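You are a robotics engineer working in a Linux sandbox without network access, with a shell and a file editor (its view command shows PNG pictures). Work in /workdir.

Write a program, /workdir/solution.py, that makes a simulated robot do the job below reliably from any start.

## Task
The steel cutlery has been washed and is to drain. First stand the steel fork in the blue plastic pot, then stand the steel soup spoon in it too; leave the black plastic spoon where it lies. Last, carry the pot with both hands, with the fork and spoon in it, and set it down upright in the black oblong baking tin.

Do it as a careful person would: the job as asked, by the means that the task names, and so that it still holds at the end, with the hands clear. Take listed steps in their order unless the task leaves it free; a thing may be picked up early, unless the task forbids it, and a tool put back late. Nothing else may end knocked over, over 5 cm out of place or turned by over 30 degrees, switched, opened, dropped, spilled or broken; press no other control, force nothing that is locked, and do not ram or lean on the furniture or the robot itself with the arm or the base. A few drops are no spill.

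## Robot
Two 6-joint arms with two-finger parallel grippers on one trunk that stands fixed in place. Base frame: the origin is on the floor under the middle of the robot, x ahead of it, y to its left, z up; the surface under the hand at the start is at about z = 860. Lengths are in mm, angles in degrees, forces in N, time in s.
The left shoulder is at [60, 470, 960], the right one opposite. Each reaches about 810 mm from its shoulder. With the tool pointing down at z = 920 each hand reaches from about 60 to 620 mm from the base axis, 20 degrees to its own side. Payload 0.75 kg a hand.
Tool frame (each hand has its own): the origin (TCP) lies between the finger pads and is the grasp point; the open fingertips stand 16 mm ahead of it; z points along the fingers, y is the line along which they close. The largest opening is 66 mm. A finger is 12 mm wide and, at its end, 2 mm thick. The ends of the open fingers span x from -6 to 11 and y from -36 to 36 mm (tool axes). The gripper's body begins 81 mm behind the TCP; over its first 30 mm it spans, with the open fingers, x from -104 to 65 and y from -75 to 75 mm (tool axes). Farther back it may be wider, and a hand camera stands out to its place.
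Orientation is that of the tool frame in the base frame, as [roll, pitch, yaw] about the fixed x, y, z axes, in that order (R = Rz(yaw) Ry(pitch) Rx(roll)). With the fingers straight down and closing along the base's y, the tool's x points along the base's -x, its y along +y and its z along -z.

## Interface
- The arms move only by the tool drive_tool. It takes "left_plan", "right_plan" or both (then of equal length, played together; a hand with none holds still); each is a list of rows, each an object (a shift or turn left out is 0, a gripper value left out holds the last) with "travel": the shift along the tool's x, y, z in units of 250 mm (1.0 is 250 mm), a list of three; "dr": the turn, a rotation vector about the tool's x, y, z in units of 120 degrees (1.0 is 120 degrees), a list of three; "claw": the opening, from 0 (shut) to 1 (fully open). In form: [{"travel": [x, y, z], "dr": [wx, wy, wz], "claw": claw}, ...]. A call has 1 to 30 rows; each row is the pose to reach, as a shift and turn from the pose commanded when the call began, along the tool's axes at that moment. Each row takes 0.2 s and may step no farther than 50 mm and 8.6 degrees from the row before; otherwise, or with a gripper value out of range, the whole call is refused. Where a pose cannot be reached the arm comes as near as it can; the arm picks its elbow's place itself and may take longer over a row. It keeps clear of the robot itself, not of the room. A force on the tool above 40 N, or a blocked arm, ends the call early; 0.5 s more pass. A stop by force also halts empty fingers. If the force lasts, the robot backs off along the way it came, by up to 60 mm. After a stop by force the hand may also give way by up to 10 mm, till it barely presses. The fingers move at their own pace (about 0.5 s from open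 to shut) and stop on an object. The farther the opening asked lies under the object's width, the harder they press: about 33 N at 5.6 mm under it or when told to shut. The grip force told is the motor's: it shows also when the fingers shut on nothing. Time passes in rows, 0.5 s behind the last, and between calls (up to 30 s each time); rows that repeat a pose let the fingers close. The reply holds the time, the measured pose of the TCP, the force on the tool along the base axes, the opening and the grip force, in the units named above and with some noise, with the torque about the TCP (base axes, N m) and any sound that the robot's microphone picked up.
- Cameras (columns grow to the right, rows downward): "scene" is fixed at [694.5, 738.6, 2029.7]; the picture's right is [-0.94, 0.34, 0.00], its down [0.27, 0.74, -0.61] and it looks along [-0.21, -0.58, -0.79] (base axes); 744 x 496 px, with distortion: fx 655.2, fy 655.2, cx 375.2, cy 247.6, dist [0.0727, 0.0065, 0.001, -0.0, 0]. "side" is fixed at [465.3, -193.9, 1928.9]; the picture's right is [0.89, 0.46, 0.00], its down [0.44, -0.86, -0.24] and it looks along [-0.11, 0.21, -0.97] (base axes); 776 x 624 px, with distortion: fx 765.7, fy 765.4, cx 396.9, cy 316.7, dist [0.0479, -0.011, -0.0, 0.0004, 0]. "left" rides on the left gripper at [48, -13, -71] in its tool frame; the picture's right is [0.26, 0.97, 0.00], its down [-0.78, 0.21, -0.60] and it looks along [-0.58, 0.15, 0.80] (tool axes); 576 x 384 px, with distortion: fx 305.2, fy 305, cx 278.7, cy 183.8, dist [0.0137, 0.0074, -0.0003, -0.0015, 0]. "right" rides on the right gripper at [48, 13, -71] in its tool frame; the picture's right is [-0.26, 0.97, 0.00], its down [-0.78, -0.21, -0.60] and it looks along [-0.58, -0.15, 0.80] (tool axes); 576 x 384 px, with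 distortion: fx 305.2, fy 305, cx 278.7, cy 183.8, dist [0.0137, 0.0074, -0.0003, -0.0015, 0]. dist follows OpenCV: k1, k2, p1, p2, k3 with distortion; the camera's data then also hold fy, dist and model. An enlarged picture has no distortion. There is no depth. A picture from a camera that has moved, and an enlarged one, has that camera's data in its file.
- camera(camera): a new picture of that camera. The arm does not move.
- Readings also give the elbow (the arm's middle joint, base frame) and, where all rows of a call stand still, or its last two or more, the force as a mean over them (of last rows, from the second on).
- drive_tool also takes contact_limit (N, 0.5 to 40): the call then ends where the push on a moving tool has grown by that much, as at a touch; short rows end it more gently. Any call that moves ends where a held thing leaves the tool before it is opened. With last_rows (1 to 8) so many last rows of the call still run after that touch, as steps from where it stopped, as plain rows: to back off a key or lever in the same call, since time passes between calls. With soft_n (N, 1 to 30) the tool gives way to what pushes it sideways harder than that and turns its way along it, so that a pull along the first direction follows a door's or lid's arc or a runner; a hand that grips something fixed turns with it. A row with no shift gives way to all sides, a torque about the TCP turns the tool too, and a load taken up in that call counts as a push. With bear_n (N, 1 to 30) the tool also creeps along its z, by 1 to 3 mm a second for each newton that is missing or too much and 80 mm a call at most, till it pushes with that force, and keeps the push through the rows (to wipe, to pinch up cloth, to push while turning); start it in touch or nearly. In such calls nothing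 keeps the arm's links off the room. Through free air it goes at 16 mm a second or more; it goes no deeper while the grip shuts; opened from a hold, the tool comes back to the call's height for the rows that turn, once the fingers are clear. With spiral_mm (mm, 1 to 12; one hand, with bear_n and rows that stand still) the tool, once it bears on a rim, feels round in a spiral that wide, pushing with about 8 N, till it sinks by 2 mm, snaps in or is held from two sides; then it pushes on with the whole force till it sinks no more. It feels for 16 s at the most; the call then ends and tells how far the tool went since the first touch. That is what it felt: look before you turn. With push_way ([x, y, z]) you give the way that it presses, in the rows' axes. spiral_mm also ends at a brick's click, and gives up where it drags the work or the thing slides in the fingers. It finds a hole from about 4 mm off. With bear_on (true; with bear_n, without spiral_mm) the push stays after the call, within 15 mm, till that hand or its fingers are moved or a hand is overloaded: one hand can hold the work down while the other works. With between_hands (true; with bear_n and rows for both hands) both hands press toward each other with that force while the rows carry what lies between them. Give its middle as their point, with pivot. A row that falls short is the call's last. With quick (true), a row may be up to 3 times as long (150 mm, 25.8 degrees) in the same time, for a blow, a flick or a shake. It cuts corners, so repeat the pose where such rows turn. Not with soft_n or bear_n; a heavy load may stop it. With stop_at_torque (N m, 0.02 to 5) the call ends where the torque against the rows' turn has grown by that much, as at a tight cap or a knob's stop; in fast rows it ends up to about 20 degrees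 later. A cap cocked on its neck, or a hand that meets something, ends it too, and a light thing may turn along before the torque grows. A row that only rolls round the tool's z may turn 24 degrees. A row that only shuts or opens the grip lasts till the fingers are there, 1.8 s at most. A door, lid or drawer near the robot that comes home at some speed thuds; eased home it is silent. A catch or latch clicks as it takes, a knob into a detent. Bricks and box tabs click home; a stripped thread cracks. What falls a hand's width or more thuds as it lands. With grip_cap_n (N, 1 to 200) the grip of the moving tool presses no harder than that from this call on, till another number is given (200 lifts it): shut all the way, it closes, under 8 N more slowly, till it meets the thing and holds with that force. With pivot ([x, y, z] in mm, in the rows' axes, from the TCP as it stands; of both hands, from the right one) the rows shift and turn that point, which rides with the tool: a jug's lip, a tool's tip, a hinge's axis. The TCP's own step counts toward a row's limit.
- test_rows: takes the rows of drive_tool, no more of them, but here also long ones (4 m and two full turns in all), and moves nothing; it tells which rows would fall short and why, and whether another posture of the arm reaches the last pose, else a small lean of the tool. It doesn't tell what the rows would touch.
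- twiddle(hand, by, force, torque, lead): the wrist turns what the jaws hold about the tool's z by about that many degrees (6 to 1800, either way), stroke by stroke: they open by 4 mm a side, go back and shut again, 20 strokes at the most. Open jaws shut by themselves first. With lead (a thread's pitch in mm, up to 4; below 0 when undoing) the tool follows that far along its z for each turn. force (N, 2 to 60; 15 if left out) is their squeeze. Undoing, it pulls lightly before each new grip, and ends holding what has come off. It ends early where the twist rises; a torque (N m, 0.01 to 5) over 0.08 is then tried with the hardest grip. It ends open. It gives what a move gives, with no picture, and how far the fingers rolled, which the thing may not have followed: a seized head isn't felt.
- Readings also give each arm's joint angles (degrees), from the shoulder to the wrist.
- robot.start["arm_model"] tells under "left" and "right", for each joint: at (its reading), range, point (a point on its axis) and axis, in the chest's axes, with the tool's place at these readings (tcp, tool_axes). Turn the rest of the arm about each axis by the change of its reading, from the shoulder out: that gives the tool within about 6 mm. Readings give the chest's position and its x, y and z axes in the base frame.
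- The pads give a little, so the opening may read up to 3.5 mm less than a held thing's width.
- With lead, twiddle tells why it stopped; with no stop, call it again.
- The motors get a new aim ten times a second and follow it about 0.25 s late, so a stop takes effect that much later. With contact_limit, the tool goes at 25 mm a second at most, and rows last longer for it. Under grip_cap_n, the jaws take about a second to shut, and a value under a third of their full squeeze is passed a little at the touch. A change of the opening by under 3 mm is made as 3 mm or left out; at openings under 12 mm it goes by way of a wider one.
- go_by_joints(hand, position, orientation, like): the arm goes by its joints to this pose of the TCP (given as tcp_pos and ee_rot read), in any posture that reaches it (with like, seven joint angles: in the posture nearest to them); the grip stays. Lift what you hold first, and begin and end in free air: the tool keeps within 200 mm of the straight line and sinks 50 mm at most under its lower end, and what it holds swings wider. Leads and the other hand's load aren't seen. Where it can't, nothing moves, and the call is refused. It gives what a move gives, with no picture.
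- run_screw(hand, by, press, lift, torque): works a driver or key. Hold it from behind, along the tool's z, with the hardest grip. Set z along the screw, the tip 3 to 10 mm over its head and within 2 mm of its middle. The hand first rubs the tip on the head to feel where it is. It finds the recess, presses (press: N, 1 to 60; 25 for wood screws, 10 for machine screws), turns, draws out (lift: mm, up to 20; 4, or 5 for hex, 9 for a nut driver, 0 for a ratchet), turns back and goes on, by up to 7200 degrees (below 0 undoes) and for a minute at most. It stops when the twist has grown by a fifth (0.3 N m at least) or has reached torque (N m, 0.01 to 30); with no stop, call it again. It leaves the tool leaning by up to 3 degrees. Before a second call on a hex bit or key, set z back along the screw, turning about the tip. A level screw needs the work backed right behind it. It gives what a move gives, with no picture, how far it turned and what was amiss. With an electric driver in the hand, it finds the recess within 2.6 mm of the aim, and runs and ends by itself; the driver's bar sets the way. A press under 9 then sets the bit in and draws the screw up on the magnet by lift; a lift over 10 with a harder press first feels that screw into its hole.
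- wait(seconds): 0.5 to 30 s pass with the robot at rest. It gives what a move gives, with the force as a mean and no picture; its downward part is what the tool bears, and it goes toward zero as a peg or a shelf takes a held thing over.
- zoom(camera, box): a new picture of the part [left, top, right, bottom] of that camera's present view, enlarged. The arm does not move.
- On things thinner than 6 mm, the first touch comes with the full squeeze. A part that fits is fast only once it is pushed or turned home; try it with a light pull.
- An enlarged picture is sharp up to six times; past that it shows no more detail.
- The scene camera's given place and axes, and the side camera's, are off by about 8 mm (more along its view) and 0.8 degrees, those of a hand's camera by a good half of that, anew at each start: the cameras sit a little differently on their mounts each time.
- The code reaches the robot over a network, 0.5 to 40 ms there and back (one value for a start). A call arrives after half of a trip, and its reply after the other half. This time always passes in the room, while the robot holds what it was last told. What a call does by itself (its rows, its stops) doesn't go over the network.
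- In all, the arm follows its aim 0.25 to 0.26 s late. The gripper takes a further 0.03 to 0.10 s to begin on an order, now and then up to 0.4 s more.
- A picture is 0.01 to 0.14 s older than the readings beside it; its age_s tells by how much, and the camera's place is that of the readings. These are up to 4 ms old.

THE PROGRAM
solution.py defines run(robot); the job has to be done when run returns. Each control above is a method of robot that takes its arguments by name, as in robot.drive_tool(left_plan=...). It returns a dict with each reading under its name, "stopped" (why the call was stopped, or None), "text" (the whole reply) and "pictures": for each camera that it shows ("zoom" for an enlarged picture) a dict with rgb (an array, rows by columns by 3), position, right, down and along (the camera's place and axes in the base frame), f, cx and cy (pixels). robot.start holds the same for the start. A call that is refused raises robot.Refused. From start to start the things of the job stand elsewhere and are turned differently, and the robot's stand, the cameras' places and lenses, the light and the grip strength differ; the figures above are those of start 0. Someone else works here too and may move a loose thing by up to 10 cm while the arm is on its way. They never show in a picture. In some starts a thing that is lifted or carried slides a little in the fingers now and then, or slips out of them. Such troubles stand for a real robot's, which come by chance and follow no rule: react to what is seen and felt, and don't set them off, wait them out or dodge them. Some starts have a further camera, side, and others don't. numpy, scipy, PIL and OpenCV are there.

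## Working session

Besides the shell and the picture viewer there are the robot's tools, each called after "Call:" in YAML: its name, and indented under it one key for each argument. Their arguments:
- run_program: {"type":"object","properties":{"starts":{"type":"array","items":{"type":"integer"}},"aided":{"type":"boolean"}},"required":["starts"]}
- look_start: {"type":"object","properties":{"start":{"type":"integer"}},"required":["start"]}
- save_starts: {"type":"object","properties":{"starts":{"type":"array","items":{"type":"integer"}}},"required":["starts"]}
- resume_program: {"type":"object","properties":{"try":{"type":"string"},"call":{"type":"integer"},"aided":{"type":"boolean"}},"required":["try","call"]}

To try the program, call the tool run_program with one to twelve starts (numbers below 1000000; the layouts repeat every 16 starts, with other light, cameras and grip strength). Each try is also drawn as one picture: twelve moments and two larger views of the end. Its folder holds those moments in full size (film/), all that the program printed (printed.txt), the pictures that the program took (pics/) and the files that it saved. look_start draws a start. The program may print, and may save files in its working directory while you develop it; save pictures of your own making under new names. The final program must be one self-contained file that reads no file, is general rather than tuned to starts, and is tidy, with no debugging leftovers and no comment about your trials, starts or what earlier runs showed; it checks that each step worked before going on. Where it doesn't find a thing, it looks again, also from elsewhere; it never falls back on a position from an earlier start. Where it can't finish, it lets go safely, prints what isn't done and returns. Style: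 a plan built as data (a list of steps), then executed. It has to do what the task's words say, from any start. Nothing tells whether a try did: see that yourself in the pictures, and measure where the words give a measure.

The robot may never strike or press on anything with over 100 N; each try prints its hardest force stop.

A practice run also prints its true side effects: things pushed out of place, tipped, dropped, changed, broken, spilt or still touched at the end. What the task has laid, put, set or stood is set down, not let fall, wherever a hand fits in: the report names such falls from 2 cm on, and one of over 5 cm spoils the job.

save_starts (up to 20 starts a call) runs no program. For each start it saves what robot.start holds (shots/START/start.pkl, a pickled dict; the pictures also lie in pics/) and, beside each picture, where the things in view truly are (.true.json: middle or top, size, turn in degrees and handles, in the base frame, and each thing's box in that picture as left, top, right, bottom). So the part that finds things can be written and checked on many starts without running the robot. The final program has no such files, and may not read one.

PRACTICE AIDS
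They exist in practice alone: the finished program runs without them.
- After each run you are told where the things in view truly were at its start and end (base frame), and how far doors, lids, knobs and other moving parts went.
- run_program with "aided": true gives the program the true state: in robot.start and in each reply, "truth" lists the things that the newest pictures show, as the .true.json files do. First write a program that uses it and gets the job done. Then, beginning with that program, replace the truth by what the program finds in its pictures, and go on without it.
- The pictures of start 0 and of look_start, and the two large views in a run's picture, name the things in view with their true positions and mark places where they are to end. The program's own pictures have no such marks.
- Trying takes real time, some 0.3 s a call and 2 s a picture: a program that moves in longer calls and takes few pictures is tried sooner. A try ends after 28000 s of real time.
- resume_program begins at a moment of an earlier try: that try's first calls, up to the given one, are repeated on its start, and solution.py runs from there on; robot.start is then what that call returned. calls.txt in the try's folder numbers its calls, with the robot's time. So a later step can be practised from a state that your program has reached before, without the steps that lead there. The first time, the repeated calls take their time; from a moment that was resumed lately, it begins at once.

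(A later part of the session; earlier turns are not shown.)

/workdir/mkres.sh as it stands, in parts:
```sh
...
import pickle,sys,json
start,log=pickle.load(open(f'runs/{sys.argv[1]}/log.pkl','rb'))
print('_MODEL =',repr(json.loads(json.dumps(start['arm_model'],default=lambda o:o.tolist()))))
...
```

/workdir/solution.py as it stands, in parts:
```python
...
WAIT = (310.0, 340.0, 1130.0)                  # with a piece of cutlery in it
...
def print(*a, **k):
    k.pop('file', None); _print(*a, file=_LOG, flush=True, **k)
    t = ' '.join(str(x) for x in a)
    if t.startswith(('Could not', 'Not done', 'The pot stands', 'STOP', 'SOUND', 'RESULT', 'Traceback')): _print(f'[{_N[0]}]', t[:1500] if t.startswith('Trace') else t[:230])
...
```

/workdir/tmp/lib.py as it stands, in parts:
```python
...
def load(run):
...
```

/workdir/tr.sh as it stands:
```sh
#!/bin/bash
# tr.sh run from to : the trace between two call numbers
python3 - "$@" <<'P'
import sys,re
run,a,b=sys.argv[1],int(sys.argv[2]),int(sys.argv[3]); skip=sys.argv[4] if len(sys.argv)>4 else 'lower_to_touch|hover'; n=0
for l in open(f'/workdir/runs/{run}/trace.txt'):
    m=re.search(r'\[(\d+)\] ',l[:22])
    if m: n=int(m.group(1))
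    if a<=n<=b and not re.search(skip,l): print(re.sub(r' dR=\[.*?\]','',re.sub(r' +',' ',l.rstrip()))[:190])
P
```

```bash
cd /workdir && ./tr.sh 029_start42 140 222 'recognise|TRUTH.*(fork|spoon)' | cut -c1-165
```

```text
[140] t=201.6 travel<take_pot r n=30 p=[ 204.6 -41.9 1100.3] d=[-172.2 -55.6 37.4] F=[-7.8, -10.6, -4.1] gap=65.9 g=0.0
[141] t=206.2 travel<take_pot r n=20 p=[ 376.9 13.9 1063.8] d=[0.1 0.2 0.9] F=[-10.4, -10.9, -0.9] gap=65.9 g=0.1
[144] t=208.8 move<settle<take_pot l n=10 p=[358. 239.9 952.7] d=[ 1. -0.4 -0. ] F=[1.4, -0.6, 6.1] gap=65.9 g=0.0
[144] t=208.8 move<settle<take_pot r n=10 p=[380.7 14.5 954.4] d=[3.9 0.8 1.5] F=[1.1, 3.0, 6.1] gap=65.9 g=0.1
[145] t=209.9 move<settle<take_pot l n=3 p=[356.6 240.4 954.1] d=[ 0.6 -0.4 1.4] F=[9.8, -1.0, -7.2] gap=65.9 g=0.0
[145] t=209.9 move<settle<take_pot r n=3 p=[374.7 12.6 950.7] d=[ 1.7 -0.3 -0.7] F=[11.1, 12.4, -6.0] gap=65.9 g=0.0
[146] t=211.1 move<settle<take_pot l n=3 p=[356.8 240.4 952. ] d=[ 0.4 -0.3 0.6] F=[-1.8, -2.6, 5.7] gap=65.9 g=0.0
[146] t=211.1 move<settle<take_pot r n=3 p=[376.2 14.6 954.1] d=[1.1 0.6 0.5] F=[-7.0, -6.7, -2.6] gap=65.9 g=0.0
 [147] best_of pot_near 0.68/0.80 0.64/0.53 0.69/0.79 [] -> <[397.4 117.7 875. ] h0 t4.4>
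 [148] best_of pot_near 0.44/0.99 0.44/0.97 0.50/0.55 [] -> <[386.6 124.5 848.7] h0 t3.9>
[151] t=213.8 move<settle<take_pot l n=6 p=[369.2 197.4 968.5] d=[1. 0.7 0.8] F=[-8.7, 5.6, 2.6] gap=65.9 g=0.0
[151] t=213.8 move<settle<take_pot r n=6 p=[366.1 48.9 942.3] d=[-1.4 -0.8 0.9] F=[-7.1, -13.0, 3.6] gap=65.9 g=0.0
 [152] best_of pot_near 0.46/0.91 0.46/0.89 0.46/0.91 [] -> <[397.7 116.1 874.1] h0 t4.9>
 [153] best_of pot_near 0.49/0.83 0.48/0.86 0.49/0.83 [] -> <[386.1 124. 850.8] h0 t3.8>
[154] t=216.2 move<settle<take_pot l n=5 p=[374.8 176.8 967. ] d=[-0. -0.2 0.3] F=[-7.4, 6.6, 2.4] gap=65.9 g=0.0
[154] t=216.2 move<settle<take_pot r n=5 p=[370.2 68.5 943.9] d=[-0.5 -0. 0.4] F=[-9.3, -13.9, 2.6] gap=65.9 g=0.2
 [155] best_of pot_in_cradle 0.38/0.80 0.37/0.80 [] -> <[396.4 120.4 871. ] h-70 t1.9>
 [156] best_of pot_in_cradle 0.41/0.91 0.41/0.91 [] -> <[386.7 123.6 853. ] h80 t4.0>
[157] t=220.0 move<take_pot l n=5 p=[378.8 169.1 966.3] d=[ 1.2 -0.4 -0.4] F=[-8.6, 7.8, 2.1] gap=65.9 g=0.4
[157] t=220.0 move<take_pot r n=5 p=[372. 75.6 943.7] d=[-0.1 -0.8 0.2] F=[-8.5, -14.7, 3.8] gap=65.9 g=0.0
[158] t=221.4 move<press_in_place<take_pot l n=4 p=[378.8 168.1 966.4] d=[ 0.7 -1.5 -0.3] F=[-8.1, 12.7, 0.9] gap=65.9 g=0.2
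[158] t=221.4 move<press_in_place<take_pot r n=4 p=[372.8 76.4 943.6] d=[1.2 0.2 0.1] F=[-7.9, -21.8, 5.2] gap=65.9 g=0.1
[159] t=222.7 move<press_in_place<take_pot l n=4 p=[379.1 168.2 966.3] d=[ 1.2 -0.8 -0.4] F=[-4.7, 12.9, 1.3] gap=65.9 g=1.0
[159] t=222.7 move<press_in_place<take_pot r n=4 p=[373.1 76.5 943.6] d=[ 1.3 -0.4 0.1] F=[-6.8, -20.8, 4.8] gap=65.9 g=0.1
[160] t=224.0 move<press_in_place<take_pot l n=4 p=[379.3 168.3 966.4] d=[ 1.4 -0.5 -0.3] F=[-5.1, 13.0, 2.5] gap=65.9 g=0.9
[160] t=224.0 move<press_in_place<take_pot r n=4 p=[373.2 76.4 943.8] d=[ 1.4 -0.6 0.3] F=[-3.9, -16.7, 3.0] gap=65.9 g=0.1
== lift the pot
[161] t=224.9 move<take_up_friction<lift_pot l n=2 p=[378.7 168. 968. ] d=[ 0.8 -0.8 -1.2] F=[-0.6, 10.4, -10.5] gap=65.9 g=0.4
[161] t=224.9 move<take_up_friction<lift_pot r n=2 p=[372.9 76.5 944.3] d=[ 1.1 -0.5 -1.7] F=[9.6, 0.5, -9.1] gap=65.9 g=0.4
[162] t=225.9 move<take_up_friction<lift_pot l n=2 p=[378.5 167.9 969.3] d=[ 0.6 -0.9 0.1] F=[0.8, 7.7, -9.6] gap=65.9 g=0.6
[162] t=225.9 move<take_up_friction<lift_pot r n=2 p=[373. 76.4 944.8] d=[ 1.2 -0.6 -3.7] F=[0.5, -11.4, -9.7] gap=65.9 g=0.4
[163] t=226.8 move<take_up_friction<lift_pot l n=2 p=[378.6 167.9 969.8] d=[ 0.7 -0.9 0.6] F=[0.5, 7.6, -10.4] gap=65.9 g=0.3
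[163] t=226.8 move<take_up_friction<lift_pot r n=2 p=[373.2 76.5 945. ] d=[ 1.4 -0.5 -6. ] F=[3.0, -9.7, -10.5] gap=65.9 g=0.1
[164] t=227.8 move<take_up_friction<lift_pot l n=2 p=[378.8 167.6 970.1] d=[ 0.9 -1.2 0.9] F=[1.5, 8.0, -8.6] gap=65.9 g=0.8
[164] t=227.8 move<take_up_friction<lift_pot r n=2 p=[373.4 76.4 945.5] d=[ 1.6 -0.6 -8. ] F=[5.0, -4.6, -11.2] gap=65.9 g=0.2
[165] t=228.9 move<shift_pot<move_pot l n=3 p=[377. 167.9 975.9] d=[-0.9 -0.9 -0.3] F=[-1.0, 7.2, -9.9] gap=65.9 g=0.7
[165] t=228.9 move<shift_pot<move_pot r n=3 p=[372.3 76.1 953.5] d=[ 0.5 -0.9 -7. ] F=[4.5, -3.5, -10.9] gap=65.9 g=0.5
 TRUTH [166] cutlery pot ([386.0, 124.0, 927.0], -12.0, 1) [868.0, 986.0]
 [166] best_of pot_in_cradle 0.36/0.72 0.40/0.59 [] -> <[395.1 116.6 882.2] h-70 t4.6>
 TRUTH [167] cutlery pot ([386.0, 124.0, 928.0], -12.0, 1) [869.0, 986.0]
 [167] best_of pot_in_cradle 0.38/0.88 0.32/0.51 [] -> <[386.3 122.8 863.9] h80 t3.8>
 [167] steady meant=[397.3 129.6 867. ] h0 force 4.0 slid 0.5 trims [array([ 0.3, 0.7, -1.8]), array([ 1.1, 0.7, -2.2])]
[168] t=231.0 move<shift_pot<move_pot l n=3 p=[376.8 168.7 982.3] d=[-1.4 -0.8 -1.2] F=[-3.2, 6.7, -10.2] gap=65.9 g=0.2
[168] t=231.0 move<shift_pot<move_pot r n=3 p=[372.6 77.1 959.6] d=[-0.4 -0.6 -7.8] F=[1.3, -7.6, -11.2] gap=65.9 g=0.1
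 TRUTH [169] cutlery pot ([386.0, 126.0, 934.0], -12.0, 3) [873.0, 994.0]
 [169] best_of pot_in_cradle 0.37/0.56 0.36/0.53 [] -> <[398.5 126.9 886.5] h-70 t7.5>
 [170] best_of pot_in_cradle 0.38/0.85 0.38/0.42 [] -> <[387. 126.3 870.9] h80 t4.6>
 [170] steady meant=[397.3 129.6 876.1] h0 force 0.3 slid -1.0 trims [array([ 0.4, 1.5, -1.4]), array([1. , 1.6, 1.2])]
[171] t=233.3 move<shift_pot<move_pot l n=4 p=[377. 169.7 993.5] d=[-1.6 -1.3 -0.4] F=[-1.6, 6.2, -10.5] gap=65.9 g=0.5
[171] t=233.3 move<shift_pot<move_pot r n=4 p=[373.6 77.8 970.8] d=[-0.4 -1.5 -9.6] F=[1.7, -7.8, -10.9] gap=65.9 g=0.6
 TRUTH [172] cutlery pot ([387.0, 127.0, 944.0], -12.0, 2) [884.0, 1004.0]
 [172] best_of pot_in_cradle 0.37/0.59 0.38/0.60 [] -> <[398.6 127.7 896.9] h-70 t8.3>
 [173] best_of pot_in_cradle 0.39/0.92 0.38/0.48 [] -> <[388.2 127.1 882.1] h80 t4.5>
 [173] steady meant=[397.3 129.6 887.9] h0 force -0.9 slid -0.8 trims [array([ 0.1, 1.5, -0.9]), array([0.8, 1.3, 1.8])]
[174] t=235.4 move<shift_pot<move_pot l n=5 p=[ 376.9 171.5 1008. ] d=[-1.8 -0.9 -0.3] F=[-0.7, 5.3, -9.3] gap=65.9 g=0.5
[174] t=235.4 move<shift_pot<move_pot r n=5 p=[374.8 79.9 988. ] d=[-0. -0.7 -9.7] F=[3.3, -7.4, -11.1] gap=65.9 g=0.0
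 TRUTH [175] cutlery pot ([387.0, 127.0, 959.0], -12.0, 0) [902.0, 1017.0]
 [175] best_of pot_in_cradle 0.38/0.57 0.38/0.60 [] -> <[397.5 126.2 911.3] h-70 t5.9>
 TRUTH [176] cutlery pot ([387.0, 128.0, 960.0], -12.0, 0) [902.0, 1018.0]
 [176] best_of pot_in_cradle 0.38/0.87 0.33/0.44 [] -> <[389.5 127.1 898.6] h80 t4.1>
 [176] steady meant=[397.3 129.6 903.3] h0 force -0.6 slid -0.4 trims [array([-0.5, 0.3, -0.6]), array([0.6, 0.5, 1.2])]
[177] t=237.3 move<shift_pot<move_pot l n=4 p=[ 376.2 172.3 1018.3] d=[-2. -0.5 -1.1] F=[-1.8, 8.9, -10.0] gap=65.9 g=0.3
[177] t=237.3 move<shift_pot<move_pot r n=4 p=[ 375. 80.2 1003.9] d=[-0.4 -0.9 -6.7] F=[2.9, -7.2, -10.2] gap=65.9 g=1.0
 TRUTH [178] cutlery pot ([387.0, 126.0, 972.0], -11.0, 3) [911.0, 1033.0]
 [178] best_of pot_in_cradle 0.40/0.62 0.39/0.58 [] -> <[398.1 121.1 922.7] h-70 t4.8>
 TRUTH [179] cutlery pot ([388.0, 126.0, 972.0], -11.0, 3) [911.0, 1033.0]
 [179] best_of pot_in_cradle 0.37/0.95 0.37/0.95 [] -> <[391.9 122.2 911.7] h80 t5.9>
 [179] steady meant=[397.3 129.6 915. ] h0 force -0.0 slid 0.7 trims [array([-0.4, 0.8, -0.1]), array([0.5, 0.6, 0.2])]
== set the pot down in the tin
[180] t=239.4 move<shift_pot<move_pot l n=5 p=[ 401. 164. 1016.1] d=[-1.9 -0.6 -3.1] F=[-12.8, 10.3, -1.1] gap=65.9 g=0.4
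[180] t=239.4 move<shift_pot<move_pot r n=5 p=[ 397.6 72.3 1007.4] d=[-0. -0.5 -3.3] F=[-10.7, -19.9, -1.2] gap=65.9 g=0.4
 TRUTH [181] cutlery pot ([411.0, 116.0, 974.0], -13.0, 6) [910.0, 1037.0]
 [181] best_of pot_in_cradle 0.42/0.59 0.42/0.58 [] -> <[421.1 108. 924.9] h-72 t4.4>
 [182] best_of pot_in_cradle 0.36/0.93 0.36/0.91 [] -> <[415.9 110. 914.4] h78 t7.5>
 [182] steady meant=[420.5 120.3 915. ] h-2 force 2.3 slid -0.7 trims [array([-0.7, 0.5, -0.7]), array([ 0.5, 0.5, -1.6])]
[183] t=241.4 move<shift_pot<move_pot l n=5 p=[ 425.9 155.2 1015.9] d=[-1.4 -0.8 -2.7] F=[-13.0, 10.4, -0.8] gap=65.9 g=0.7
[183] t=241.4 move<shift_pot<move_pot r n=5 p=[ 419.1 62.9 1006.8] d=[-0.6 -1.6 -2.3] F=[-7.9, -18.7, 2.4] gap=65.9 g=0.7
 TRUTH [184] cutlery pot ([434.0, 107.0, 974.0], -15.0, 4) [911.0, 1036.0]
 [184] best_of pot_in_cradle 0.44/0.56 0.44/0.51 [] -> <[445.1 99.6 925.9] h-75 t5.6>
 TRUTH [185] cutlery pot ([435.0, 107.0, 974.0], -16.0, 4) [911.0, 1036.0]
 [185] best_of pot_in_cradle 0.37/0.92 0.37/0.90 [] -> <[439.6 102.3 914.1] h76 t6.6>
 [185] steady meant=[443.7 110.9 915. ] h-4 force 2.6 slid -1.2 trims [array([-0.2, 0.7, -1.1]), array([ 0.3, 0.2, -1.5])]
[186] t=243.7 move<shift_pot<move_pot l n=5 p=[ 452. 147.2 1015.6] d=[-0.3 -0.4 -1.9] F=[-13.1, 10.6, -0.3] gap=65.9 g=0.3
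[186] t=243.7 move<shift_pot<move_pot r n=5 p=[ 442.5 54.8 1004.2] d=[ 0.8 -1.1 -3.3] F=[-12.6, -20.4, 0.9] gap=65.9 g=0.1
 TRUTH [187] cutlery pot ([460.0, 100.0, 972.0], -18.0, 2) [912.0, 1032.0]
 [187] best_of pot_in_cradle 0.37/0.75 0.41/0.55 [] -> <[466.2 89.3 926.9] h-77 t7.6>
 [188] best_of pot_in_cradle 0.38/0.87 0.37/0.88 [] -> <[464.8 97.1 912.9] h74 t5.9>
 [188] steady meant=[466.9 101.6 915. ] h-6 force 2.5 slid -0.1 trims [array([-1.2, -1.7, -0.5]), array([-0.6, -2.1, -2. ])]
[189] t=245.7 move<shift_pot<move_pot l n=5 p=[ 475.6 136. 1013.8] d=[-0.5 -0.8 -3.2] F=[-13.5, 12.2, -0.6] gap=65.9 g=0.6
[189] t=245.7 move<shift_pot<move_pot r n=5 p=[ 463.5 43.7 1002.7] d=[ 0.8 -1.4 -2.9] F=[-14.1, -19.9, 1.0] gap=65.9 g=0.6
 TRUTH [190] cutlery pot ([482.0, 89.0, 970.0], -20.0, 2) [910.0, 1031.0]
 [190] best_of pot_in_cradle 0.37/0.80 0.31/0.43 [] -> <[487.9 77.8 925.1] h-78 t7.7>
 TRUTH [191] cutlery pot ([483.0, 88.0, 970.0], -20.0, 2) [910.0, 1031.0]
 [191] best_of pot_in_cradle 0.38/0.87 0.38/0.87 [] -> <[487.7 85.1 911.3] h71 t5.9>
 [191] steady meant=[490.1 92.2 915. ] h-9 force 0.7 slid 0.1 trims [array([-1.1, -0.7, 0.4]), array([-0.3, -1.1, -1.1])]
[192] t=247.9 move<shift_pot<move_pot l n=5 p=[ 498.9 126. 1017.1] d=[-1.2 -0.9 -0.3] F=[-13.3, 12.9, -0.1] gap=65.9 g=0.3
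[192] t=247.9 move<shift_pot<move_pot r n=5 p=[483.8 33.9 998.4] d=[-0.2 -1.5 -6. ] F=[-13.6, -20.3, 1.5] gap=65.9 g=0.1
 TRUTH [193] cutlery pot ([505.0, 81.0, 969.0], -22.0, 4) [909.0, 1030.0]
 [193] best_of pot_in_cradle 0.35/0.80 0.35/0.82 [] -> <[510.1 76.5 922.6] h-81 t2.8>
 [194] best_of pot_in_cradle 0.39/0.83 0.33/0.45 [] -> <[510.8 82.8 910.6] h69 t7.1>
 [194] steady meant=[513.3 82.9 915. ] h-11 force -0.7 slid 0.6 trims [array([-0.4, -0.6, -0.3]), array([ 0.2, -1. , 1. ])]
[195] t=250.0 move<shift_pot<move_pot l n=5 p=[ 524.3 117.4 1017.4] d=[-0.5 0.4 0.4] F=[-14.4, 12.3, -0.5] gap=65.9 g=0.8
[195] t=250.0 move<shift_pot<move_pot r n=5 p=[506. 24.9 999. ] d=[ 0.1 -0.9 -6.4] F=[-15.2, -21.7, -0.2] gap=65.9 g=0.0
 TRUTH [196] cutlery pot ([528.0, 73.0, 968.0], -25.0, 5) [906.0, 1030.0]
 [196] best_of pot_in_cradle 0.35/0.79 0.35/0.77 [] -> <[533. 67.7 921.8] h-83 t2.5>
 TRUTH [197] cutlery pot ([528.0, 76.0, 952.0], -25.0, 7) [887.0, 1018.0]
 [197] best_of pot_in_cradle 0.35/0.38 0.32/0.88 [] -> <[528.9 78.2 892.3] h67 t5.2>
 [197] steady meant=[536.6 73.5 915. ] h-13 force -10.0 slid 10.4 trims [array([-0.9, -1. , 4.2]), array([-0.6, -1.8, 5.9])]
[198] t=252.1 move<shift_pot<move_pot l n=5 p=[ 538.3 94.5 1022.1] d=[-10.5 -12.2 0.9] F=[-16.3, 6.1, -0.3] gap=65.9 g=0.1
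[198] t=252.1 move<shift_pot<move_pot r n=5 p=[ 518.1 24.3 1011.3] d=[-8.8 8.8 -0. ] F=[-14.7, -11.1, 0.1] gap=65.9 g=0.1
 TRUTH [199] cutlery pot ([583.0, 65.0, 907.0], -80.0, 87) [838.0, 975.0]
 [199] best_of pot_in_cradle 0.31/0.00 0.27/0.00 [] -> None
 TRUTH [200] cutlery pot ([584.0, 65.0, 907.0], -80.0, 87) [838.0, 975.0]
 [200] best_of pot_in_cradle 0.33/0.00 0.29/0.00 [] -> None
[201] t=253.9 move<back_away<let_go_of_pot l n=4 p=[ 536.9 110.4 1021.6] d=[-0.5 -0.1 -0.6] F=[18.8, -8.2, -2.2] gap=65.9 g=0.0
[201] t=253.9 move<back_away<let_go_of_pot r n=4 p=[ 512.1 8.6 1008.5] d=[ 0.1 -0.9 -2. ] F=[14.2, 13.3, -4.7] gap=65.9 g=0.1
[202] t=255.7 move<back_away<let_go_of_pot l n=6 p=[ 535.5 140.3 1042.4] d=[-0.2 -0.1 0.2] F=[15.4, -6.7, -2.1] gap=65.9 g=0.1
[202] t=255.7 move<back_away<let_go_of_pot r n=6 p=[ 500.1 -17.9 1028.5] d=[ 0.2 0.1 -2. ] F=[14.2, 13.1, -3.8] gap=65.9 g=0.0
Could not set the pot down in the tin: the pot is no longer between the hands.
== see the pot stand in the tin
[203] t=256.8 move<rise<park l n=3 p=[ 536.3 141.6 1060.3] d=[0.6 1.2 0.3] F=[0.0, -1.3, -8.4] gap=65.9 g=0.0
[204] t=263.3 travel<park<survey l n=30 p=[ 128.2 285.4 1081.8] d=[ 8.2 -44.6 6.8] F=[5.2, -7.3, 3.2] gap=65.9 g=0.0
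[205] t=265.7 travel<park<survey l n=9 p=[ 119.7 329.9 1075.9] d=[-0.3 -0.1 0.9] F=[4.5, -6.6, 4.8] gap=65.9 g=0.1
[207] t=267.7 move<rise<park r n=4 p=[ 501. -19.7 1055.7] d=[ 1.1 -1.7 -4.3] F=[0.4, 1.1, -8.5] gap=65.9 g=0.1
[208] t=274.3 travel<park<survey r n=30 p=[ 141.3 -184.4 1089.4] d=[ 21.3 145.6 14.4] F=[6.5, 9.9, 4.2] gap=65.9 g=0.0
[209] t=278.2 travel<park<survey r n=17 p=[ 120.1 -330.8 1075.8] d=[ 0.1 -0.8 0.8] F=[4.7, 8.7, 5.8] gap=65.9 g=0.0
 [212] best_of find_pot 1.00/0.25 [] -> None
 [212] find_pot [] -> None
 [212] best_of find_pot 1.00/0.35 [] -> None
 [212] find_pot [] -> None
[213] t=284.4 travel<viewpoints<survey l n=16 p=[ 189.4 201.2 1149.6] d=[-0.6 1.2 -0.4] F=[-1.4, 9.4, -9.6] gap=65.9 g=0.0
 [214] best_of find_pot 0.59/0.48 [] -> None
 [214] find_pot [] -> None
[215] t=290.6 travel<viewpoints<survey l n=24 p=[ 190.1 29.7 1150.5] d=[ 0.1 -0.3 0.5] F=[-3.8, 21.5, -16.5] gap=65.9 g=0.0
 [216] best_of find_pot 1.00/0.51 [] -> None
 [216] find_pot [] -> None
[217] t=294.8 travel<viewpoints<survey l n=11 p=[ 339.2 119.4 1151.2] d=[-0.8 -0.6 1.2] F=[13.4, -19.6, 14.4] gap=65.9 g=0.1
 [218] best_of find_pot 0.86/0.67 [] -> <[553.7 69.9 859.9] h0 t0.1>
 [218] find_pot [] -> <[553.7 69.9 859.9] h0 t0.1>
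[219] t=302.1 travel<park<survey l n=30 p=[ 122.6 327.2 1079.8] d=[ 2.6 -2.8 4.8] F=[3.4, -5.8, 7.4] gap=65.9 g=0.1
[220] t=303.2 travel<park<survey l n=3 p=[ 119.6 329.8 1076.6] d=[-0.4 -0.2 1.6] F=[3.7, -5.1, 3.9] gap=65.9 g=0.1
 [221] survey [] -> {pot: <[553.7 69.9 859.9] h0 t0.1>, tin: <[607.9 111.4 860. ] h90 t0.0>}
== take the left hand away
== take the right hand away
The pot stands in the tin with the fork and the spoon in it.
```

View /workdir/runs/029_start42/film.png

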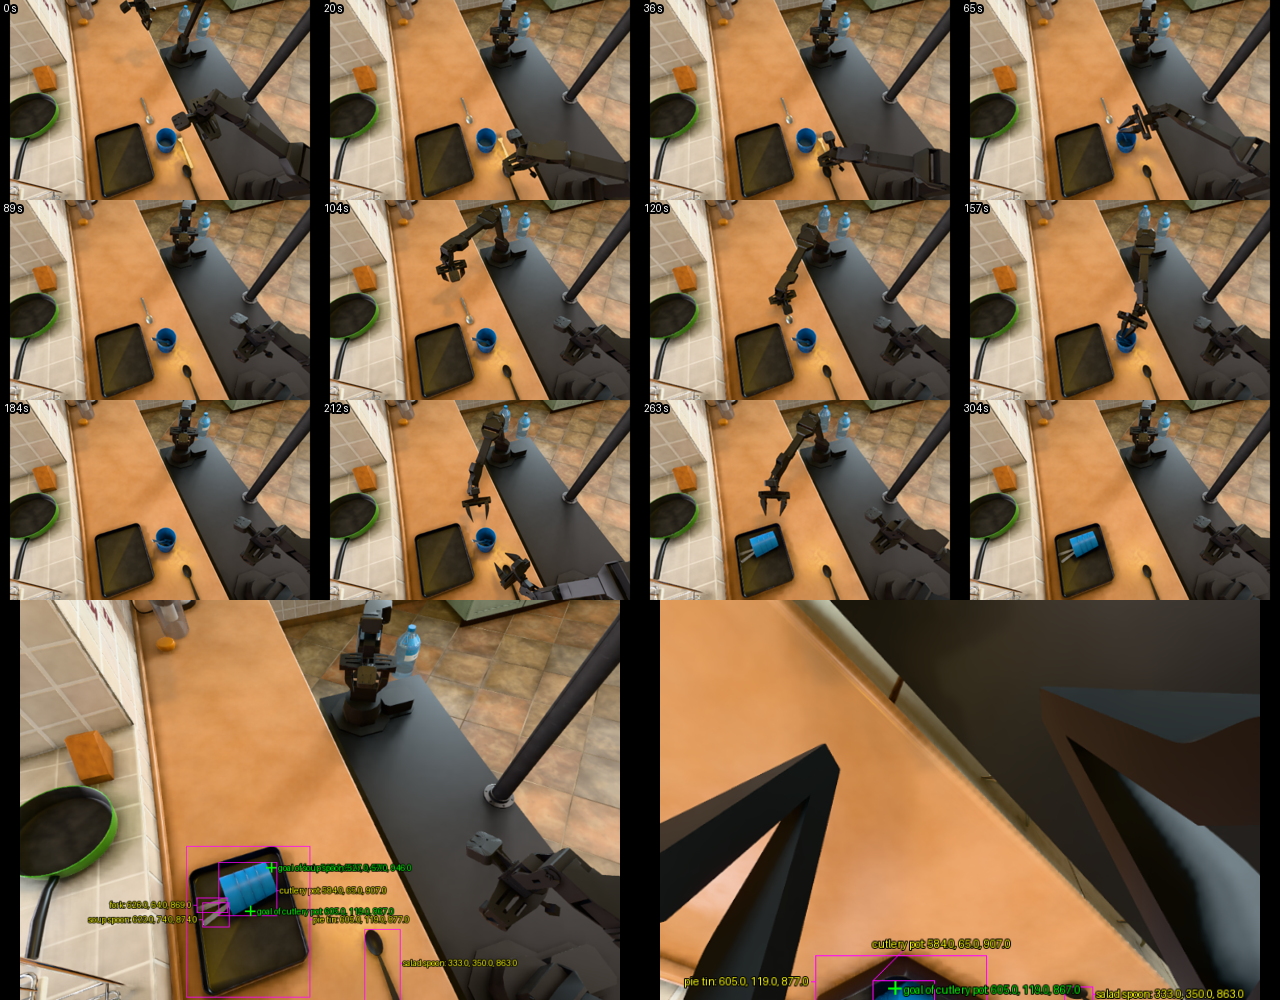

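```bash
cd /workdir && ./tr.sh 029_start47 150 188 'recognise|TRUTH.*(fork|spoon)|best_of' | cut -c1-165; echo; ./tr.sh 029_start48 226 262 'recognise|TRUTH.*(fork|spoon)|best_of' | cut -c1-165
```

```text
[152] t=215.4 move<settle<take_pot l n=5 p=[359.1 -4.5 961.3] d=[ 0. 0.8 -0.3] F=[-8.4, 11.9, 1.8] gap=65.8 g=0.0
[152] t=215.4 move<settle<take_pot r n=5 p=[ 384.1 -104.7 956.7] d=[-0.1 -1.5 0.4] F=[-9.6, -8.0, 3.7] gap=65.8 g=0.0
[155] t=219.0 move<take_pot l n=5 p=[362.3 -11.6 960.6] d=[ 0.5 1.2 -1. ] F=[-7.6, 13.2, 2.0] gap=65.9 g=0.3
[155] t=219.0 move<take_pot r n=5 p=[384.3 -96.8 956. ] d=[ 0.1 -1.6 -0.3] F=[-10.6, -8.2, 3.7] gap=65.9 g=0.1
[156] t=220.3 move<press_in_place<take_pot l n=4 p=[361.7 -12.4 960.8] d=[-0.3 -0.7 -0.8] F=[-4.7, 12.7, 4.4] gap=65.9 g=0.6
[156] t=220.3 move<press_in_place<take_pot r n=4 p=[384.6 -96.2 956.3] d=[0.5 0.1 0. ] F=[1.0, -9.8, 2.2] gap=65.9 g=0.4
[157] t=221.6 move<press_in_place<take_pot l n=4 p=[362. -12.5 960.8] d=[ 0.3 -0.5 -0.8] F=[-5.5, 13.2, 4.4] gap=65.9 g=0.5
[157] t=221.6 move<press_in_place<take_pot r n=4 p=[384.8 -96.1 956.3] d=[ 0.4 -0.1 0. ] F=[-0.9, -11.2, 0.8] gap=65.9 g=0.1
[158] t=222.9 move<press_in_place<take_pot l n=4 p=[362.1 -12.5 960.7] d=[ 0.5 -0.3 -0.9] F=[-6.4, 12.2, 4.4] gap=65.9 g=0.2
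[158] t=222.9 move<press_in_place<take_pot r n=4 p=[384.9 -96.1 956.2] d=[ 0.5 -0.3 -0.1] F=[-2.2, -10.8, 2.1] gap=65.9 g=0.1
== lift the pot
[159] t=223.9 move<take_up_friction<lift_pot l n=2 p=[362.1 -12.3 961.1] d=[ 0.5 -0.1 -3. ] F=[2.1, 5.6, -10.1] gap=65.9 g=1.0
[159] t=223.9 move<take_up_friction<lift_pot r n=2 p=[384.8 -96. 956.6] d=[ 0.4 -0.2 -2.2] F=[3.1, -9.6, -9.7] gap=65.9 g=0.6
[160] t=224.8 move<take_up_friction<lift_pot l n=2 p=[361.4 -12.1 963.8] d=[-0.2 0.1 -2.8] F=[0.5, 5.8, -11.4] gap=65.9 g=1.1
[160] t=224.8 move<take_up_friction<lift_pot r n=2 p=[384.6 -95.9 960. ] d=[ 0.2 -0.1 -1.3] F=[4.9, -8.1, -8.6] gap=65.9 g=0.4
[161] t=225.9 move<shift_pot<move_pot l n=3 p=[360.6 -11.7 967.2] d=[-1. 0.5 -6.4] F=[-1.8, 10.0, -12.1] gap=65.9 g=1.1
[161] t=225.9 move<shift_pot<move_pot r n=3 p=[383.6 -96. 968.3] d=[-0.8 -0.2 0. ] F=[2.3, -9.1, -9.3] gap=65.9 g=0.3
 TRUTH [162] cutlery pot ([382.0, -51.0, 921.0], -151.0, 5) [858.0, 983.0]
 [163] steady meant=[376.7 -69.6 867. ] h0 force -4.2 slid 7.7 trims [array([1.3, 0.8, 2.9]), array([1.4, 0.4, 1.3])]
[164] t=228.0 move<shift_pot<move_pot l n=4 p=[362.5 -9.5 978.1] d=[-0.4 1.9 -7.5] F=[-2.9, 9.8, -12.3] gap=65.9 g=1.0
[164] t=228.0 move<shift_pot<move_pot r n=4 p=[385.8 -94.7 976.3] d=[-0. 0.7 -2.4] F=[0.0, -7.1, -9.3] gap=65.9 g=0.1
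 TRUTH [165] cutlery pot ([383.0, -51.0, 928.0], -151.0, 6) [864.0, 991.0]
 [166] steady meant=[376.7 -69.6 876.1] h0 force -6.4 slid 10.3 trims [array([0.4, 0.6, 4.1]), array([ 0.7, -0.1, 2.3])]
[167] t=229.7 move<shift_pot<set_pot_down l n=2 p=[363.8 -9.2 979.7] d=[ 0.5 1.6 -6. ] F=[0.8, 5.1, -9.5] gap=65.9 g=0.9
[167] t=229.7 move<shift_pot<set_pot_down r n=2 p=[387.1 -94.7 975.2] d=[ 0.6 0.9 -1.8] F=[-5.6, -10.9, 2.8] gap=65.9 g=0.0
 TRUTH [168] cutlery pot ([383.0, -50.0, 927.0], -150.0, 6) [864.0, 989.0]
 TRUTH [169] cutlery pot ([383.0, -49.0, 927.0], -150.0, 5) [865.0, 989.0]
 [169] steady meant=[376.7 -69.6 872.1] h0 force -3.5 slid 11.3 trims [array([-0.1, 0.1, 2.1]), array([ 0. , -0.3, 1.3])]
[170] t=231.3 move<shift_pot<set_pot_down l n=3 p=[363.9 -9.7 981.1] d=[ 0.6 1. -2.7] F=[-3.1, 10.5, 2.6] gap=65.9 g=0.4
[170] t=231.3 move<shift_pot<set_pot_down r n=3 p=[386.9 -95.6 974. ] d=[ 0.4 0.3 -0.4] F=[2.2, -5.2, 3.8] gap=65.9 g=0.5
 TRUTH [171] cutlery pot ([382.0, -48.0, 925.0], -150.0, 6) [862.0, 989.0]
 [172] steady meant=[376.7 -69.6 868.1] h0 force -1.0 slid 12.9 trims [array([ 0.3, -0. , 0.4]), array([ 0.2, -0.4, 0.5])]
[173] t=232.9 move<shift_pot<set_pot_down l n=3 p=[364.2 -9.9 978.3] d=[ 0.6 0.8 -1.9] F=[-1.8, 8.1, 4.5] gap=65.9 g=0.9
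[173] t=232.9 move<shift_pot<set_pot_down r n=3 p=[387.4 -95.9 969.8] d=[ 0.7 0.4 -1.1] F=[0.6, -6.1, 3.8] gap=65.9 g=0.1
 TRUTH [174] cutlery pot ([385.0, -47.0, 919.0], -150.0, 2) [859.0, 980.0]
 [175] steady meant=[376.7 -69.6 864.1] h0 force -3.1 slid 15.6 trims [array([-0.6, -0.1, 1.2]), array([-0.5, -0.3, 1.9])]
[176] t=234.6 move<shift_pot<set_pot_down l n=3 p=[363.8 -10.3 977.8] d=[0.8 0.5 0.3] F=[1.3, 3.6, 5.4] gap=65.9 g=0.6
[176] t=234.6 move<shift_pot<set_pot_down r n=3 p=[387.2 -96.2 969. ] d=[1.1 0.4 0.2] F=[2.8, -5.2, 4.5] gap=65.9 g=0.2
 TRUTH [177] cutlery pot ([386.0, -47.0, 919.0], -150.0, 2) [859.0, 979.0]
 [178] steady meant=[376.7 -69.6 860.1] h0 force 0.7 slid 15.3 trims [array([-0.6, -0.1, -0.7]), array([-0.5, -0.1, 0.1])]
[179] t=236.4 move<shift_pot<set_pot_down l n=4 p=[362.4 -11.2 973.7] d=[ 0. -0.3 1. ] F=[1.8, 2.0, 6.3] gap=65.9 g=0.7
[179] t=236.4 move<shift_pot<set_pot_down r n=4 p=[386.1 -96.4 964.9] d=[0.4 0.4 0. ] F=[3.3, -3.9, 6.3] gap=65.9 g=0.7
 TRUTH [180] cutlery pot ([386.0, -49.0, 918.0], -150.0, 0) [860.0, 975.0]
 [181] steady meant=[376.7 -69.6 856.1] h0 force 3.6 slid 12.6 trims [array([-0.5, 0.2, -1.9]), array([-0.3, 0.6, -1.7])]
[182] t=238.3 move<shift_pot<set_pot_down l n=4 p=[361.2 -11.6 968.4] d=[-0.7 -0.9 1.6] F=[1.0, 2.3, 5.7] gap=65.9 g=1.0
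[182] t=238.3 move<shift_pot<set_pot_down r n=4 p=[384.5 -96.3 959.2] d=[-0.9 -0.1 0. ] F=[2.7, -6.0, 6.0] gap=65.9 g=0.5
 TRUTH [183] cutlery pot ([385.0, -49.0, 918.0], -151.0, 0) [860.0, 975.0]
 TRUTH [184] cutlery pot ([384.0, -49.0, 918.0], -150.0, 0) [860.0, 975.0]
 [184] steady meant=[376.7 -69.6 852.1] h0 force 7.8 slid 7.1 trims [array([ 0.8, 0.2, -4. ]), array([ 0.6, 0.7, -3.8])]
[185] t=240.3 move<back_away<let_go_of_pot l n=4 p=[356.6 2.2 968.3] d=[ 0.8 -1.3 -0.2] F=[9.6, -13.7, -5.2] gap=65.8 g=0.0
[185] t=240.3 move<back_away<let_go_of_pot r n=4 p=[ 385.3 -111.7 959.9] d=[0.8 0.5 0.1] F=[10.9, 8.8, -5.5] gap=65.8 g=0.0
[186] t=242.1 move<back_away<let_go_of_pot l n=6 p=[346.2 31. 988.6] d=[ 0.5 -0.7 0.1] F=[8.8, -12.0, -6.4] gap=65.8 g=0.0
[186] t=242.1 move<back_away<let_go_of_pot r n=6 p=[ 385.5 -141.1 979.3] d=[ 1.1 1.1 -0.5] F=[10.8, 6.8, -5.5] gap=65.8 g=0.1
Could not lift the pot: it slides between the fingers.
== see the pot stand in the tin
[187] t=243.6 move<rise<park l n=5 p=[ 347.2 32.5 1056.6] d=[ 1.5 0.8 -3.4] F=[0.9, 1.2, -8.6] gap=65.8 g=0.0
[188] t=250.2 travel<park<survey l n=30 p=[ 110.2 121.8 1097.8] d=[ -9.8 -208.2 22.8] F=[7.0, -9.5, 2.5] gap=65.8 g=0.0

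[228] t=309.9 move<take_pot l n=5 p=[364.7 105.4 957.6] d=[ 0.9 1.1 -0.6] F=[-10.0, 8.9, 3.5] gap=66.0 g=0.1
[228] t=309.9 move<take_pot r n=5 p=[368.1 4.6 963.6] d=[-0.6 -0.8 -0.3] F=[-9.5, -12.8, 2.9] gap=66.0 g=0.0
[229] t=311.2 move<press_in_place<take_pot l n=4 p=[364.2 103.7 958.2] d=[-0.2 -1.4 0. ] F=[-8.9, 13.0, 3.5] gap=66.0 g=0.1
[229] t=311.2 move<press_in_place<take_pot r n=4 p=[366.1 6.1 963.3] d=[-2. 1.4 -0.6] F=[-9.4, -17.6, 1.6] gap=66.0 g=0.1
[230] t=312.6 move<press_in_place<take_pot l n=4 p=[364.6 103.6 958. ] d=[-0.5 -0.3 -0.2] F=[-10.6, 15.3, 2.2] gap=66.0 g=0.3
[230] t=312.6 move<press_in_place<take_pot r n=4 p=[366.6 6.1 963.3] d=[-0.7 0.3 -0.6] F=[-7.4, -18.1, 3.1] gap=66.0 g=0.1
[231] t=313.9 move<press_in_place<take_pot l n=4 p=[365.1 103.6 957.8] d=[-0.1 -0.1 -0.4] F=[-7.7, 15.4, 1.6] gap=66.0 g=0.4
[231] t=313.9 move<press_in_place<take_pot r n=4 p=[366.9 6. 963.3] d=[-0.3 -0. -0.6] F=[-6.3, -17.7, 3.2] gap=66.0 g=0.2
== lift the pot
[232] t=314.8 move<take_up_friction<lift_pot l n=2 p=[365.2 103.5 957.7] d=[ 0. -0.2 -3. ] F=[1.7, 6.8, -10.8] gap=66.0 g=0.0
[232] t=314.8 move<take_up_friction<lift_pot r n=2 p=[367.4 6. 963.8] d=[ 0.2 -0. -2.6] F=[1.6, -5.9, -9.9] gap=66.0 g=0.1
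[233] t=315.8 move<take_up_friction<lift_pot l n=2 p=[364.7 103.5 958.7] d=[-0.5 -0.2 -4.5] F=[0.8, 8.2, -13.2] gap=66.0 g=0.1
[233] t=315.8 move<take_up_friction<lift_pot r n=2 p=[367. 6. 963.] d=[-0.2 -0. -5.9] F=[1.9, -7.1, -11.6] gap=66.0 g=0.2
[234] t=316.7 move<take_up_friction<lift_pot l n=2 p=[365. 103.5 962.3] d=[-0.2 -0.2 -3.4] F=[0.4, 8.0, -10.6] gap=66.0 g=0.0
[234] t=316.7 move<take_up_friction<lift_pot r n=2 p=[366.9 5.7 963.7] d=[-0.3 -0.3 -7.7] F=[2.2, -6.9, -11.8] gap=66.0 g=0.3
[235] t=317.6 move<take_up_friction<lift_pot l n=2 p=[365.2 103.5 962.7] d=[ 0. -0.2 -3. ] F=[0.7, 7.9, -11.3] gap=66.0 g=0.6
[235] t=317.6 move<take_up_friction<lift_pot r n=2 p=[367.1 5.2 968.1] d=[-0.1 -0.8 -5.8] F=[2.5, -7.3, -12.0] gap=66.0 g=0.5
[236] t=318.7 move<shift_pot<move_pot l n=3 p=[365.1 103.7 969. ] d=[-0.1 0. -3.7] F=[0.8, 9.8, -11.5] gap=66.0 g=0.5
[236] t=318.7 move<shift_pot<move_pot r n=3 p=[366.8 5.2 972.1] d=[-0.4 -0.8 -8.8] F=[-1.1, -11.1, -13.0] gap=66.0 g=0.1
 TRUTH [237] cutlery pot ([369.0, 57.0, 920.0], -95.0, 3) [859.0, 980.0]
 [238] steady meant=[370.4 53. 867. ] h0 force -4.9 slid 9.6 trims [array([0.9, 0.5, 2.2]), array([ 0.7, -0. , 2.7])]
[239] t=320.5 move<shift_pot<move_pot l n=4 p=[365.3 102.9 982.9] d=[-0.8 -1.3 -1.1] F=[1.3, 5.5, -7.1] gap=66.0 g=0.0
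[239] t=320.5 move<shift_pot<move_pot r n=4 p=[367.1 5.9 991.7] d=[-0.8 -0.1 -1. ] F=[-0.5, -6.1, -9.0] gap=66.0 g=0.1
 TRUTH [240] cutlery pot ([372.0, 55.0, 918.0], -94.0, 0) [860.0, 975.0]
 [241] steady meant=[370.4 53. 876.1] h0 force -16.2 slid 27.2 trims [array([0.8, 0.8, 7. ]), array([0.8, 1.4, 7. ])]
[242] t=322.2 move<shift_pot<set_pot_down l n=3 p=[363.5 100.6 987.8] d=[-3.4 -4.4 0.8] F=[5.2, -1.9, -9.0] gap=66.0 g=0.1
[242] t=322.2 move<shift_pot<set_pot_down r n=3 p=[362.5 11.5 996.1] d=[-6.2 4. 0.4] F=[0.7, -1.7, -9.0] gap=66.0 g=0.1
 TRUTH [243] cutlery pot ([371.0, 54.0, 918.0], -94.0, 0) [860.0, 975.0]
 [244] steady meant=[370.4 53. 872.1] h0 force -13.7 slid 34.3 trims [array([ 2. , -1.2, 6.9]), array([0.4, 3.8, 6.8])]
[245] t=324.1 move<shift_pot<set_pot_down l n=4 p=[364.1 99.2 991. ] d=[-4.8 -4.5 1.2] F=[0.5, 1.0, -10.0] gap=66.0 g=0.1
[245] t=324.1 move<shift_pot<set_pot_down r n=4 p=[ 362.5 15.2 1000.4] d=[-6.6 3.9 1.9] F=[-8.0, -12.9, -0.2] gap=66.0 g=0.0
 [247] steady meant=[370.4 53. 868.1] h0 force -10.0 slid 39.5 trims [array([ 1.7, -3.5, 5.8]), array([0.7, 1.6, 4.2])]
[248] t=325.9 move<shift_pot<set_pot_down l n=4 p=[364. 94.6 993.2] d=[-6.7 -5.7 1.5] F=[-11.2, 7.5, 1.8] gap=66.0 g=0.1
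[248] t=325.9 move<shift_pot<set_pot_down r n=4 p=[363. 16.8 999.6] d=[-6.8 3.9 0.9] F=[-8.0, -12.4, 1.6] gap=66.0 g=0.0
 [250] steady meant=[370.4 53. 864.1] h0 force -6.3 slid 39.7 trims [array([ 1.2, -4.5, 3.5]), array([1.2, 1.2, 2.8])]
[251] t=327.8 move<shift_pot<set_pot_down l n=4 p=[364.8 89.9 993.2] d=[-7.1 -5.8 2.1] F=[-10.0, 9.0, 1.8] gap=66.0 g=0.0
[251] t=327.8 move<shift_pot<set_pot_down r n=4 p=[363.7 17.9 999.5] d=[-7.2 3.8 2. ] F=[-9.1, -13.2, 1.8] gap=66.0 g=0.0
 [253] steady meant=[370.4 53. 860.1] h0 force -2.5 slid 39.1 trims [array([ 1.3, -4.8, 1.2]), array([1.2, 1. , 1.4])]
[254] t=329.6 move<shift_pot<set_pot_down l n=4 p=[366.6 84.9 990.4] d=[-6.6 -6. 2.1] F=[-9.6, 9.7, 2.2] gap=66.0 g=0.0
[254] t=329.6 move<shift_pot<set_pot_down r n=4 p=[364.9 19.5 997.5] d=[-7.2 4.4 2.6] F=[-9.0, -12.4, 3.2] gap=66.0 g=0.0
 [256] steady meant=[370.4 53. 856.1] h0 force 1.3 slid 37.3 trims [array([ 1.6, -9.9, 0.2]), array([ 1.2, -3.6, -1.5])]
[257] t=332.1 move<shift_pot<set_pot_down l n=7 p=[367.9 74.9 988.2] d=[-6.9 -6.2 3.7] F=[-10.3, 9.5, 3.1] gap=66.0 g=0.1
[257] t=332.1 move<shift_pot<set_pot_down r n=7 p=[367. 17.7 994.2] d=[-6.3 6.2 4.8] F=[1.0, 3.4, 7.3] gap=66.0 g=0.0
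 TRUTH [258] cutlery pot ([371.0, 52.0, 918.0], -92.0, 0) [860.0, 975.0]
 [259] steady meant=[370.4 53. 852.1] h0 force 7.6 slid 32.5 trims [array([ 1. , -9.8, -3.2]), array([ 1.3, -2.4, -4.4])]
[260] t=333.9 move<back_away<let_go_of_pot l n=4 p=[366.2 89. 989. ] d=[ 0.4 -1.7 0.6] F=[10.4, -10.9, -5.1] gap=65.8 g=0.1
[260] t=333.9 move<back_away<let_go_of_pot r n=4 p=[362.1 3.7 995. ] d=[0.6 0.9 0.5] F=[10.4, 13.1, -4.1] gap=66.0 g=0.0
[261] t=335.6 move<back_away<let_go_of_pot l n=6 p=[ 362.6 119.9 1006.5] d=[ 1.4 -0.5 -1.9] F=[12.4, -9.2, -4.9] gap=66.0 g=0.0
[261] t=335.6 move<back_away<let_go_of_pot r n=6 p=[ 352.5 -24.7 1012.6] d=[ 0.9 0.8 -1.9] F=[9.1, 14.6, -4.1] gap=66.0 g=0.0
Could not lift the pot: it slides between the fingers.
== see the pot stand in the tin
[262] t=337.1 move<rise<park l n=5 p=[ 361.9 121.3 1056.5] d=[ 0.7 0.9 -3.5] F=[1.8, 0.5, -9.3] gap=66.0 g=0.1
```

```bash
cd /workdir && sed -n 192,200p runs/029_start42/calls.txt; cat > exp5.py <<'E'
import time
def pot(r):
    t=[t for t in r.get('truth') or [] if t['name']=='cutlery pot']
    return (t[0]['centre'],t[0]['yaw'],t[0]['tilt']) if t else None
def run(robot):
    for i in range(25):
        r=robot.camera(camera='left')
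        print(i,r.get('time'),pot(r),r['pictures']['left'].get('age_s'))
        if i>8: time.sleep(0.15)
    r=robot.wait(seconds=1); print(r['text'][:900])
E
cp exp5.py solution.py
```

```text
192 247.9 s drive_tool
193 247.9 s camera
194 248.0 s camera
195 250.0 s drive_tool
196 250.0 s camera
197 250.2 s camera
198 252.1 s drive_tool
199 252.1 s camera
200 252.2 s camera
```

Call:
resume_program:
  try: "029_start42"
  call: 195
  aided: true

```text
start 42: the program ran to its end; ended at 255 s after 26 calls; force stops 0; side effects: cutlery pot is still touched; picture: runs/030_start42/film.png
truly, at the start (base frame, mm): fork middle [303.0, 180.0, 863.0], turned -90.0 degrees; cutlery pot middle [386.0, 129.0, 918.0], turned -17.0 degrees; soup spoon middle [427.0, -106.0, 863.0], turned 92.0 degrees; pie tin middle [605.0, 119.0, 877.0], turned -90.0 degrees; salad spoon middle [333.0, 350.0, 863.0], turned -90.0 degrees; drinking bottle cap middle [600.0, 510.0, 1077.0], turned -90.0 degrees
truly, at the end (base frame, mm): fork middle [550.0, 82.0, 976.0], turned 166.0 degrees; cutlery pot middle [528.0, 76.0, 952.0], turned -25.0 degrees; soup spoon middle [544.0, 78.0, 978.0], turned -169.0 degrees; pie tin middle [605.0, 119.0, 877.0], turned -90.0 degrees; salad spoon middle [333.0, 350.0, 863.0], turned -90.0 degrees; drinking bottle middle [600.0, 510.0, 977.0], turned -90.0 degrees; drinking bottle cap middle [600.0, 510.0, 1077.0], turned -90.0 degrees
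0 None ([528.0, 73.0, 968.0], -25.0, 5) 0.04
1 None ([527.0, 75.0, 964.0], -25.0, 8) 0.023
2 None ([527.0, 76.0, 960.0], -25.0, 8) 0.02
3 None ([527.0, 76.0, 955.0], -25.0, 8) 0.05
4 None ([528.0, 76.0, 952.0], -25.0, 7) 0.023
5 None ([528.0, 76.0, 952.0], -25.0, 7) 0.043
6 None ([528.0, 76.0, 952.0], -25.0, 7) 0.039
7 None ([528.0, 76.0, 952.0], -25.0, 7) 0.036
8 None ([528.0, 76.0, 952.0], -25.0, 7) 0.032
9 None ([528.0, 76.0, 952.0], -25.0, 7) 0.029
10 None ([528.0, 76.0, 952.0], -25.0, 7) 0.031
11 None ([528.0, 76.0, 952.0], -25.0, 7) 0.044
12 None ([528.0, 76.0, 952.0], -25.0, 7) 0.023
13 None ([528.0, 76.0, 952.0], -25.0, 7) 0.036
14 None ([528.0, 76.0, 952.0], -25.0, 7) 0.048
15 None ([528.0, 76.0, 952.0], -25.0, 7) 0.051
16 None ([528.0, 76.0, 952.0], -25.0, 7) 0.03
17 None ([528.0, 76.0, 952.0], -25.0, 7) 0.042
18 None ([528.0, 76.0, 952.0], -25.0, 7) 0.022
19 None ([528.0, 76.0, 952.0], -25.0, 7) 0.034
20 None ([528.0, 76.0, 952.0], -25.0, 6) 0.037
21 None ([528.0, 76.0, 952.0], -25.0, 6) 0.049
22 None ([528.0, 76.0, 952.0], -25.0, 6) 0.028
23 None ([528.0, 76.0, 952.0], -25.0, 6) 0.041
24 None ([528.0, 76.0, 952.0], -25.0, 6) 0.02
time: 254.7
left_tcp_pos: [526.4, 119.2, 1017.9]
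left_ee_rot: [179.9, 71.5, 97.3]
left_contact_force: [-9.4, 12.5, 0.9]
left_mean force: [-9.93, 11.73, 0.76]
left_wrist_torque: [0.02, -0.08, 0.56]
left_finger_gap: 65.9
left_gripper_force: 0.5
left_joint angles: [20.2, 28.2, 0.0, 84.3, 81.5, 58.2, -105.6]
left_elbow: [242.1, 403.3, 1196.0]
right_tcp_pos: [508.5, 24.4, 999.4]
right_ee_rot: [179.3, 71.3, -113.9]
right_contact_force: [-8.9, -16.2, 1.2]
right_mean force: [-9.66, -16.41, 0.94]
right_wrist_torque: [0.04, 0.07, 0.04]
right_finger_gap: 65.9
right_gripper_force: 0.4
right_joint angles: [40.6, 33.4, 0.0, 78.9, 93.4, 24.8, -102.5]
right_elbow: [222.9, -330.0, 1178.0]
chest position: [-0.0, 0.0, 960.1]
chest axes: [[1.0, 0.0, 0.0], [0.0, 1.0, 0.0], [0.0, 0.0, 1.0]]
```

```bash
cd /workdir && cat > tmp/mkrep.py <<'E'
"""mkrep.py RUN a b [wait] : solution.py that replays calls a..b row by row, with the truth after each"""
import sys,pickle
start,log=pickle.load(open(f'runs/{sys.argv[1]}/log.pkl','rb'))
calls=[(n,k) for n,k,r in log[int(sys.argv[2])-1:int(sys.argv[3])]]
print('CALLS =',repr(calls)); print('WAIT =',sys.argv[4] if len(sys.argv)>4 else 0)
print('''
import time
def pot(r):
    t=[t for t in r.get('truth') or [] if t['name']=='cutlery pot']
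    return (t[0]['centre'],t[0]['yaw'],t[0]['tilt']) if t else None
def run(robot):
    if WAIT: robot.wait(seconds=WAIT)
    for n,k in CALLS:
        if n=='camera': r=robot.camera(**k); print('  cam',pot(r)); continue
        r=getattr(robot,n)(**k)
        print(n,r['time'],r['left_tcp_pos'],r['right_tcp_pos'],r['left_contact_force'],r['right_contact_force'],r['stopped'])
    for i in range(4):
        time.sleep(0.3); print('  cam',pot(robot.camera(camera='left')))
''')
E
python3 tmp/mkrep.py 029_start42 198 200 3 > solution.py
```

```text
(no output)
```

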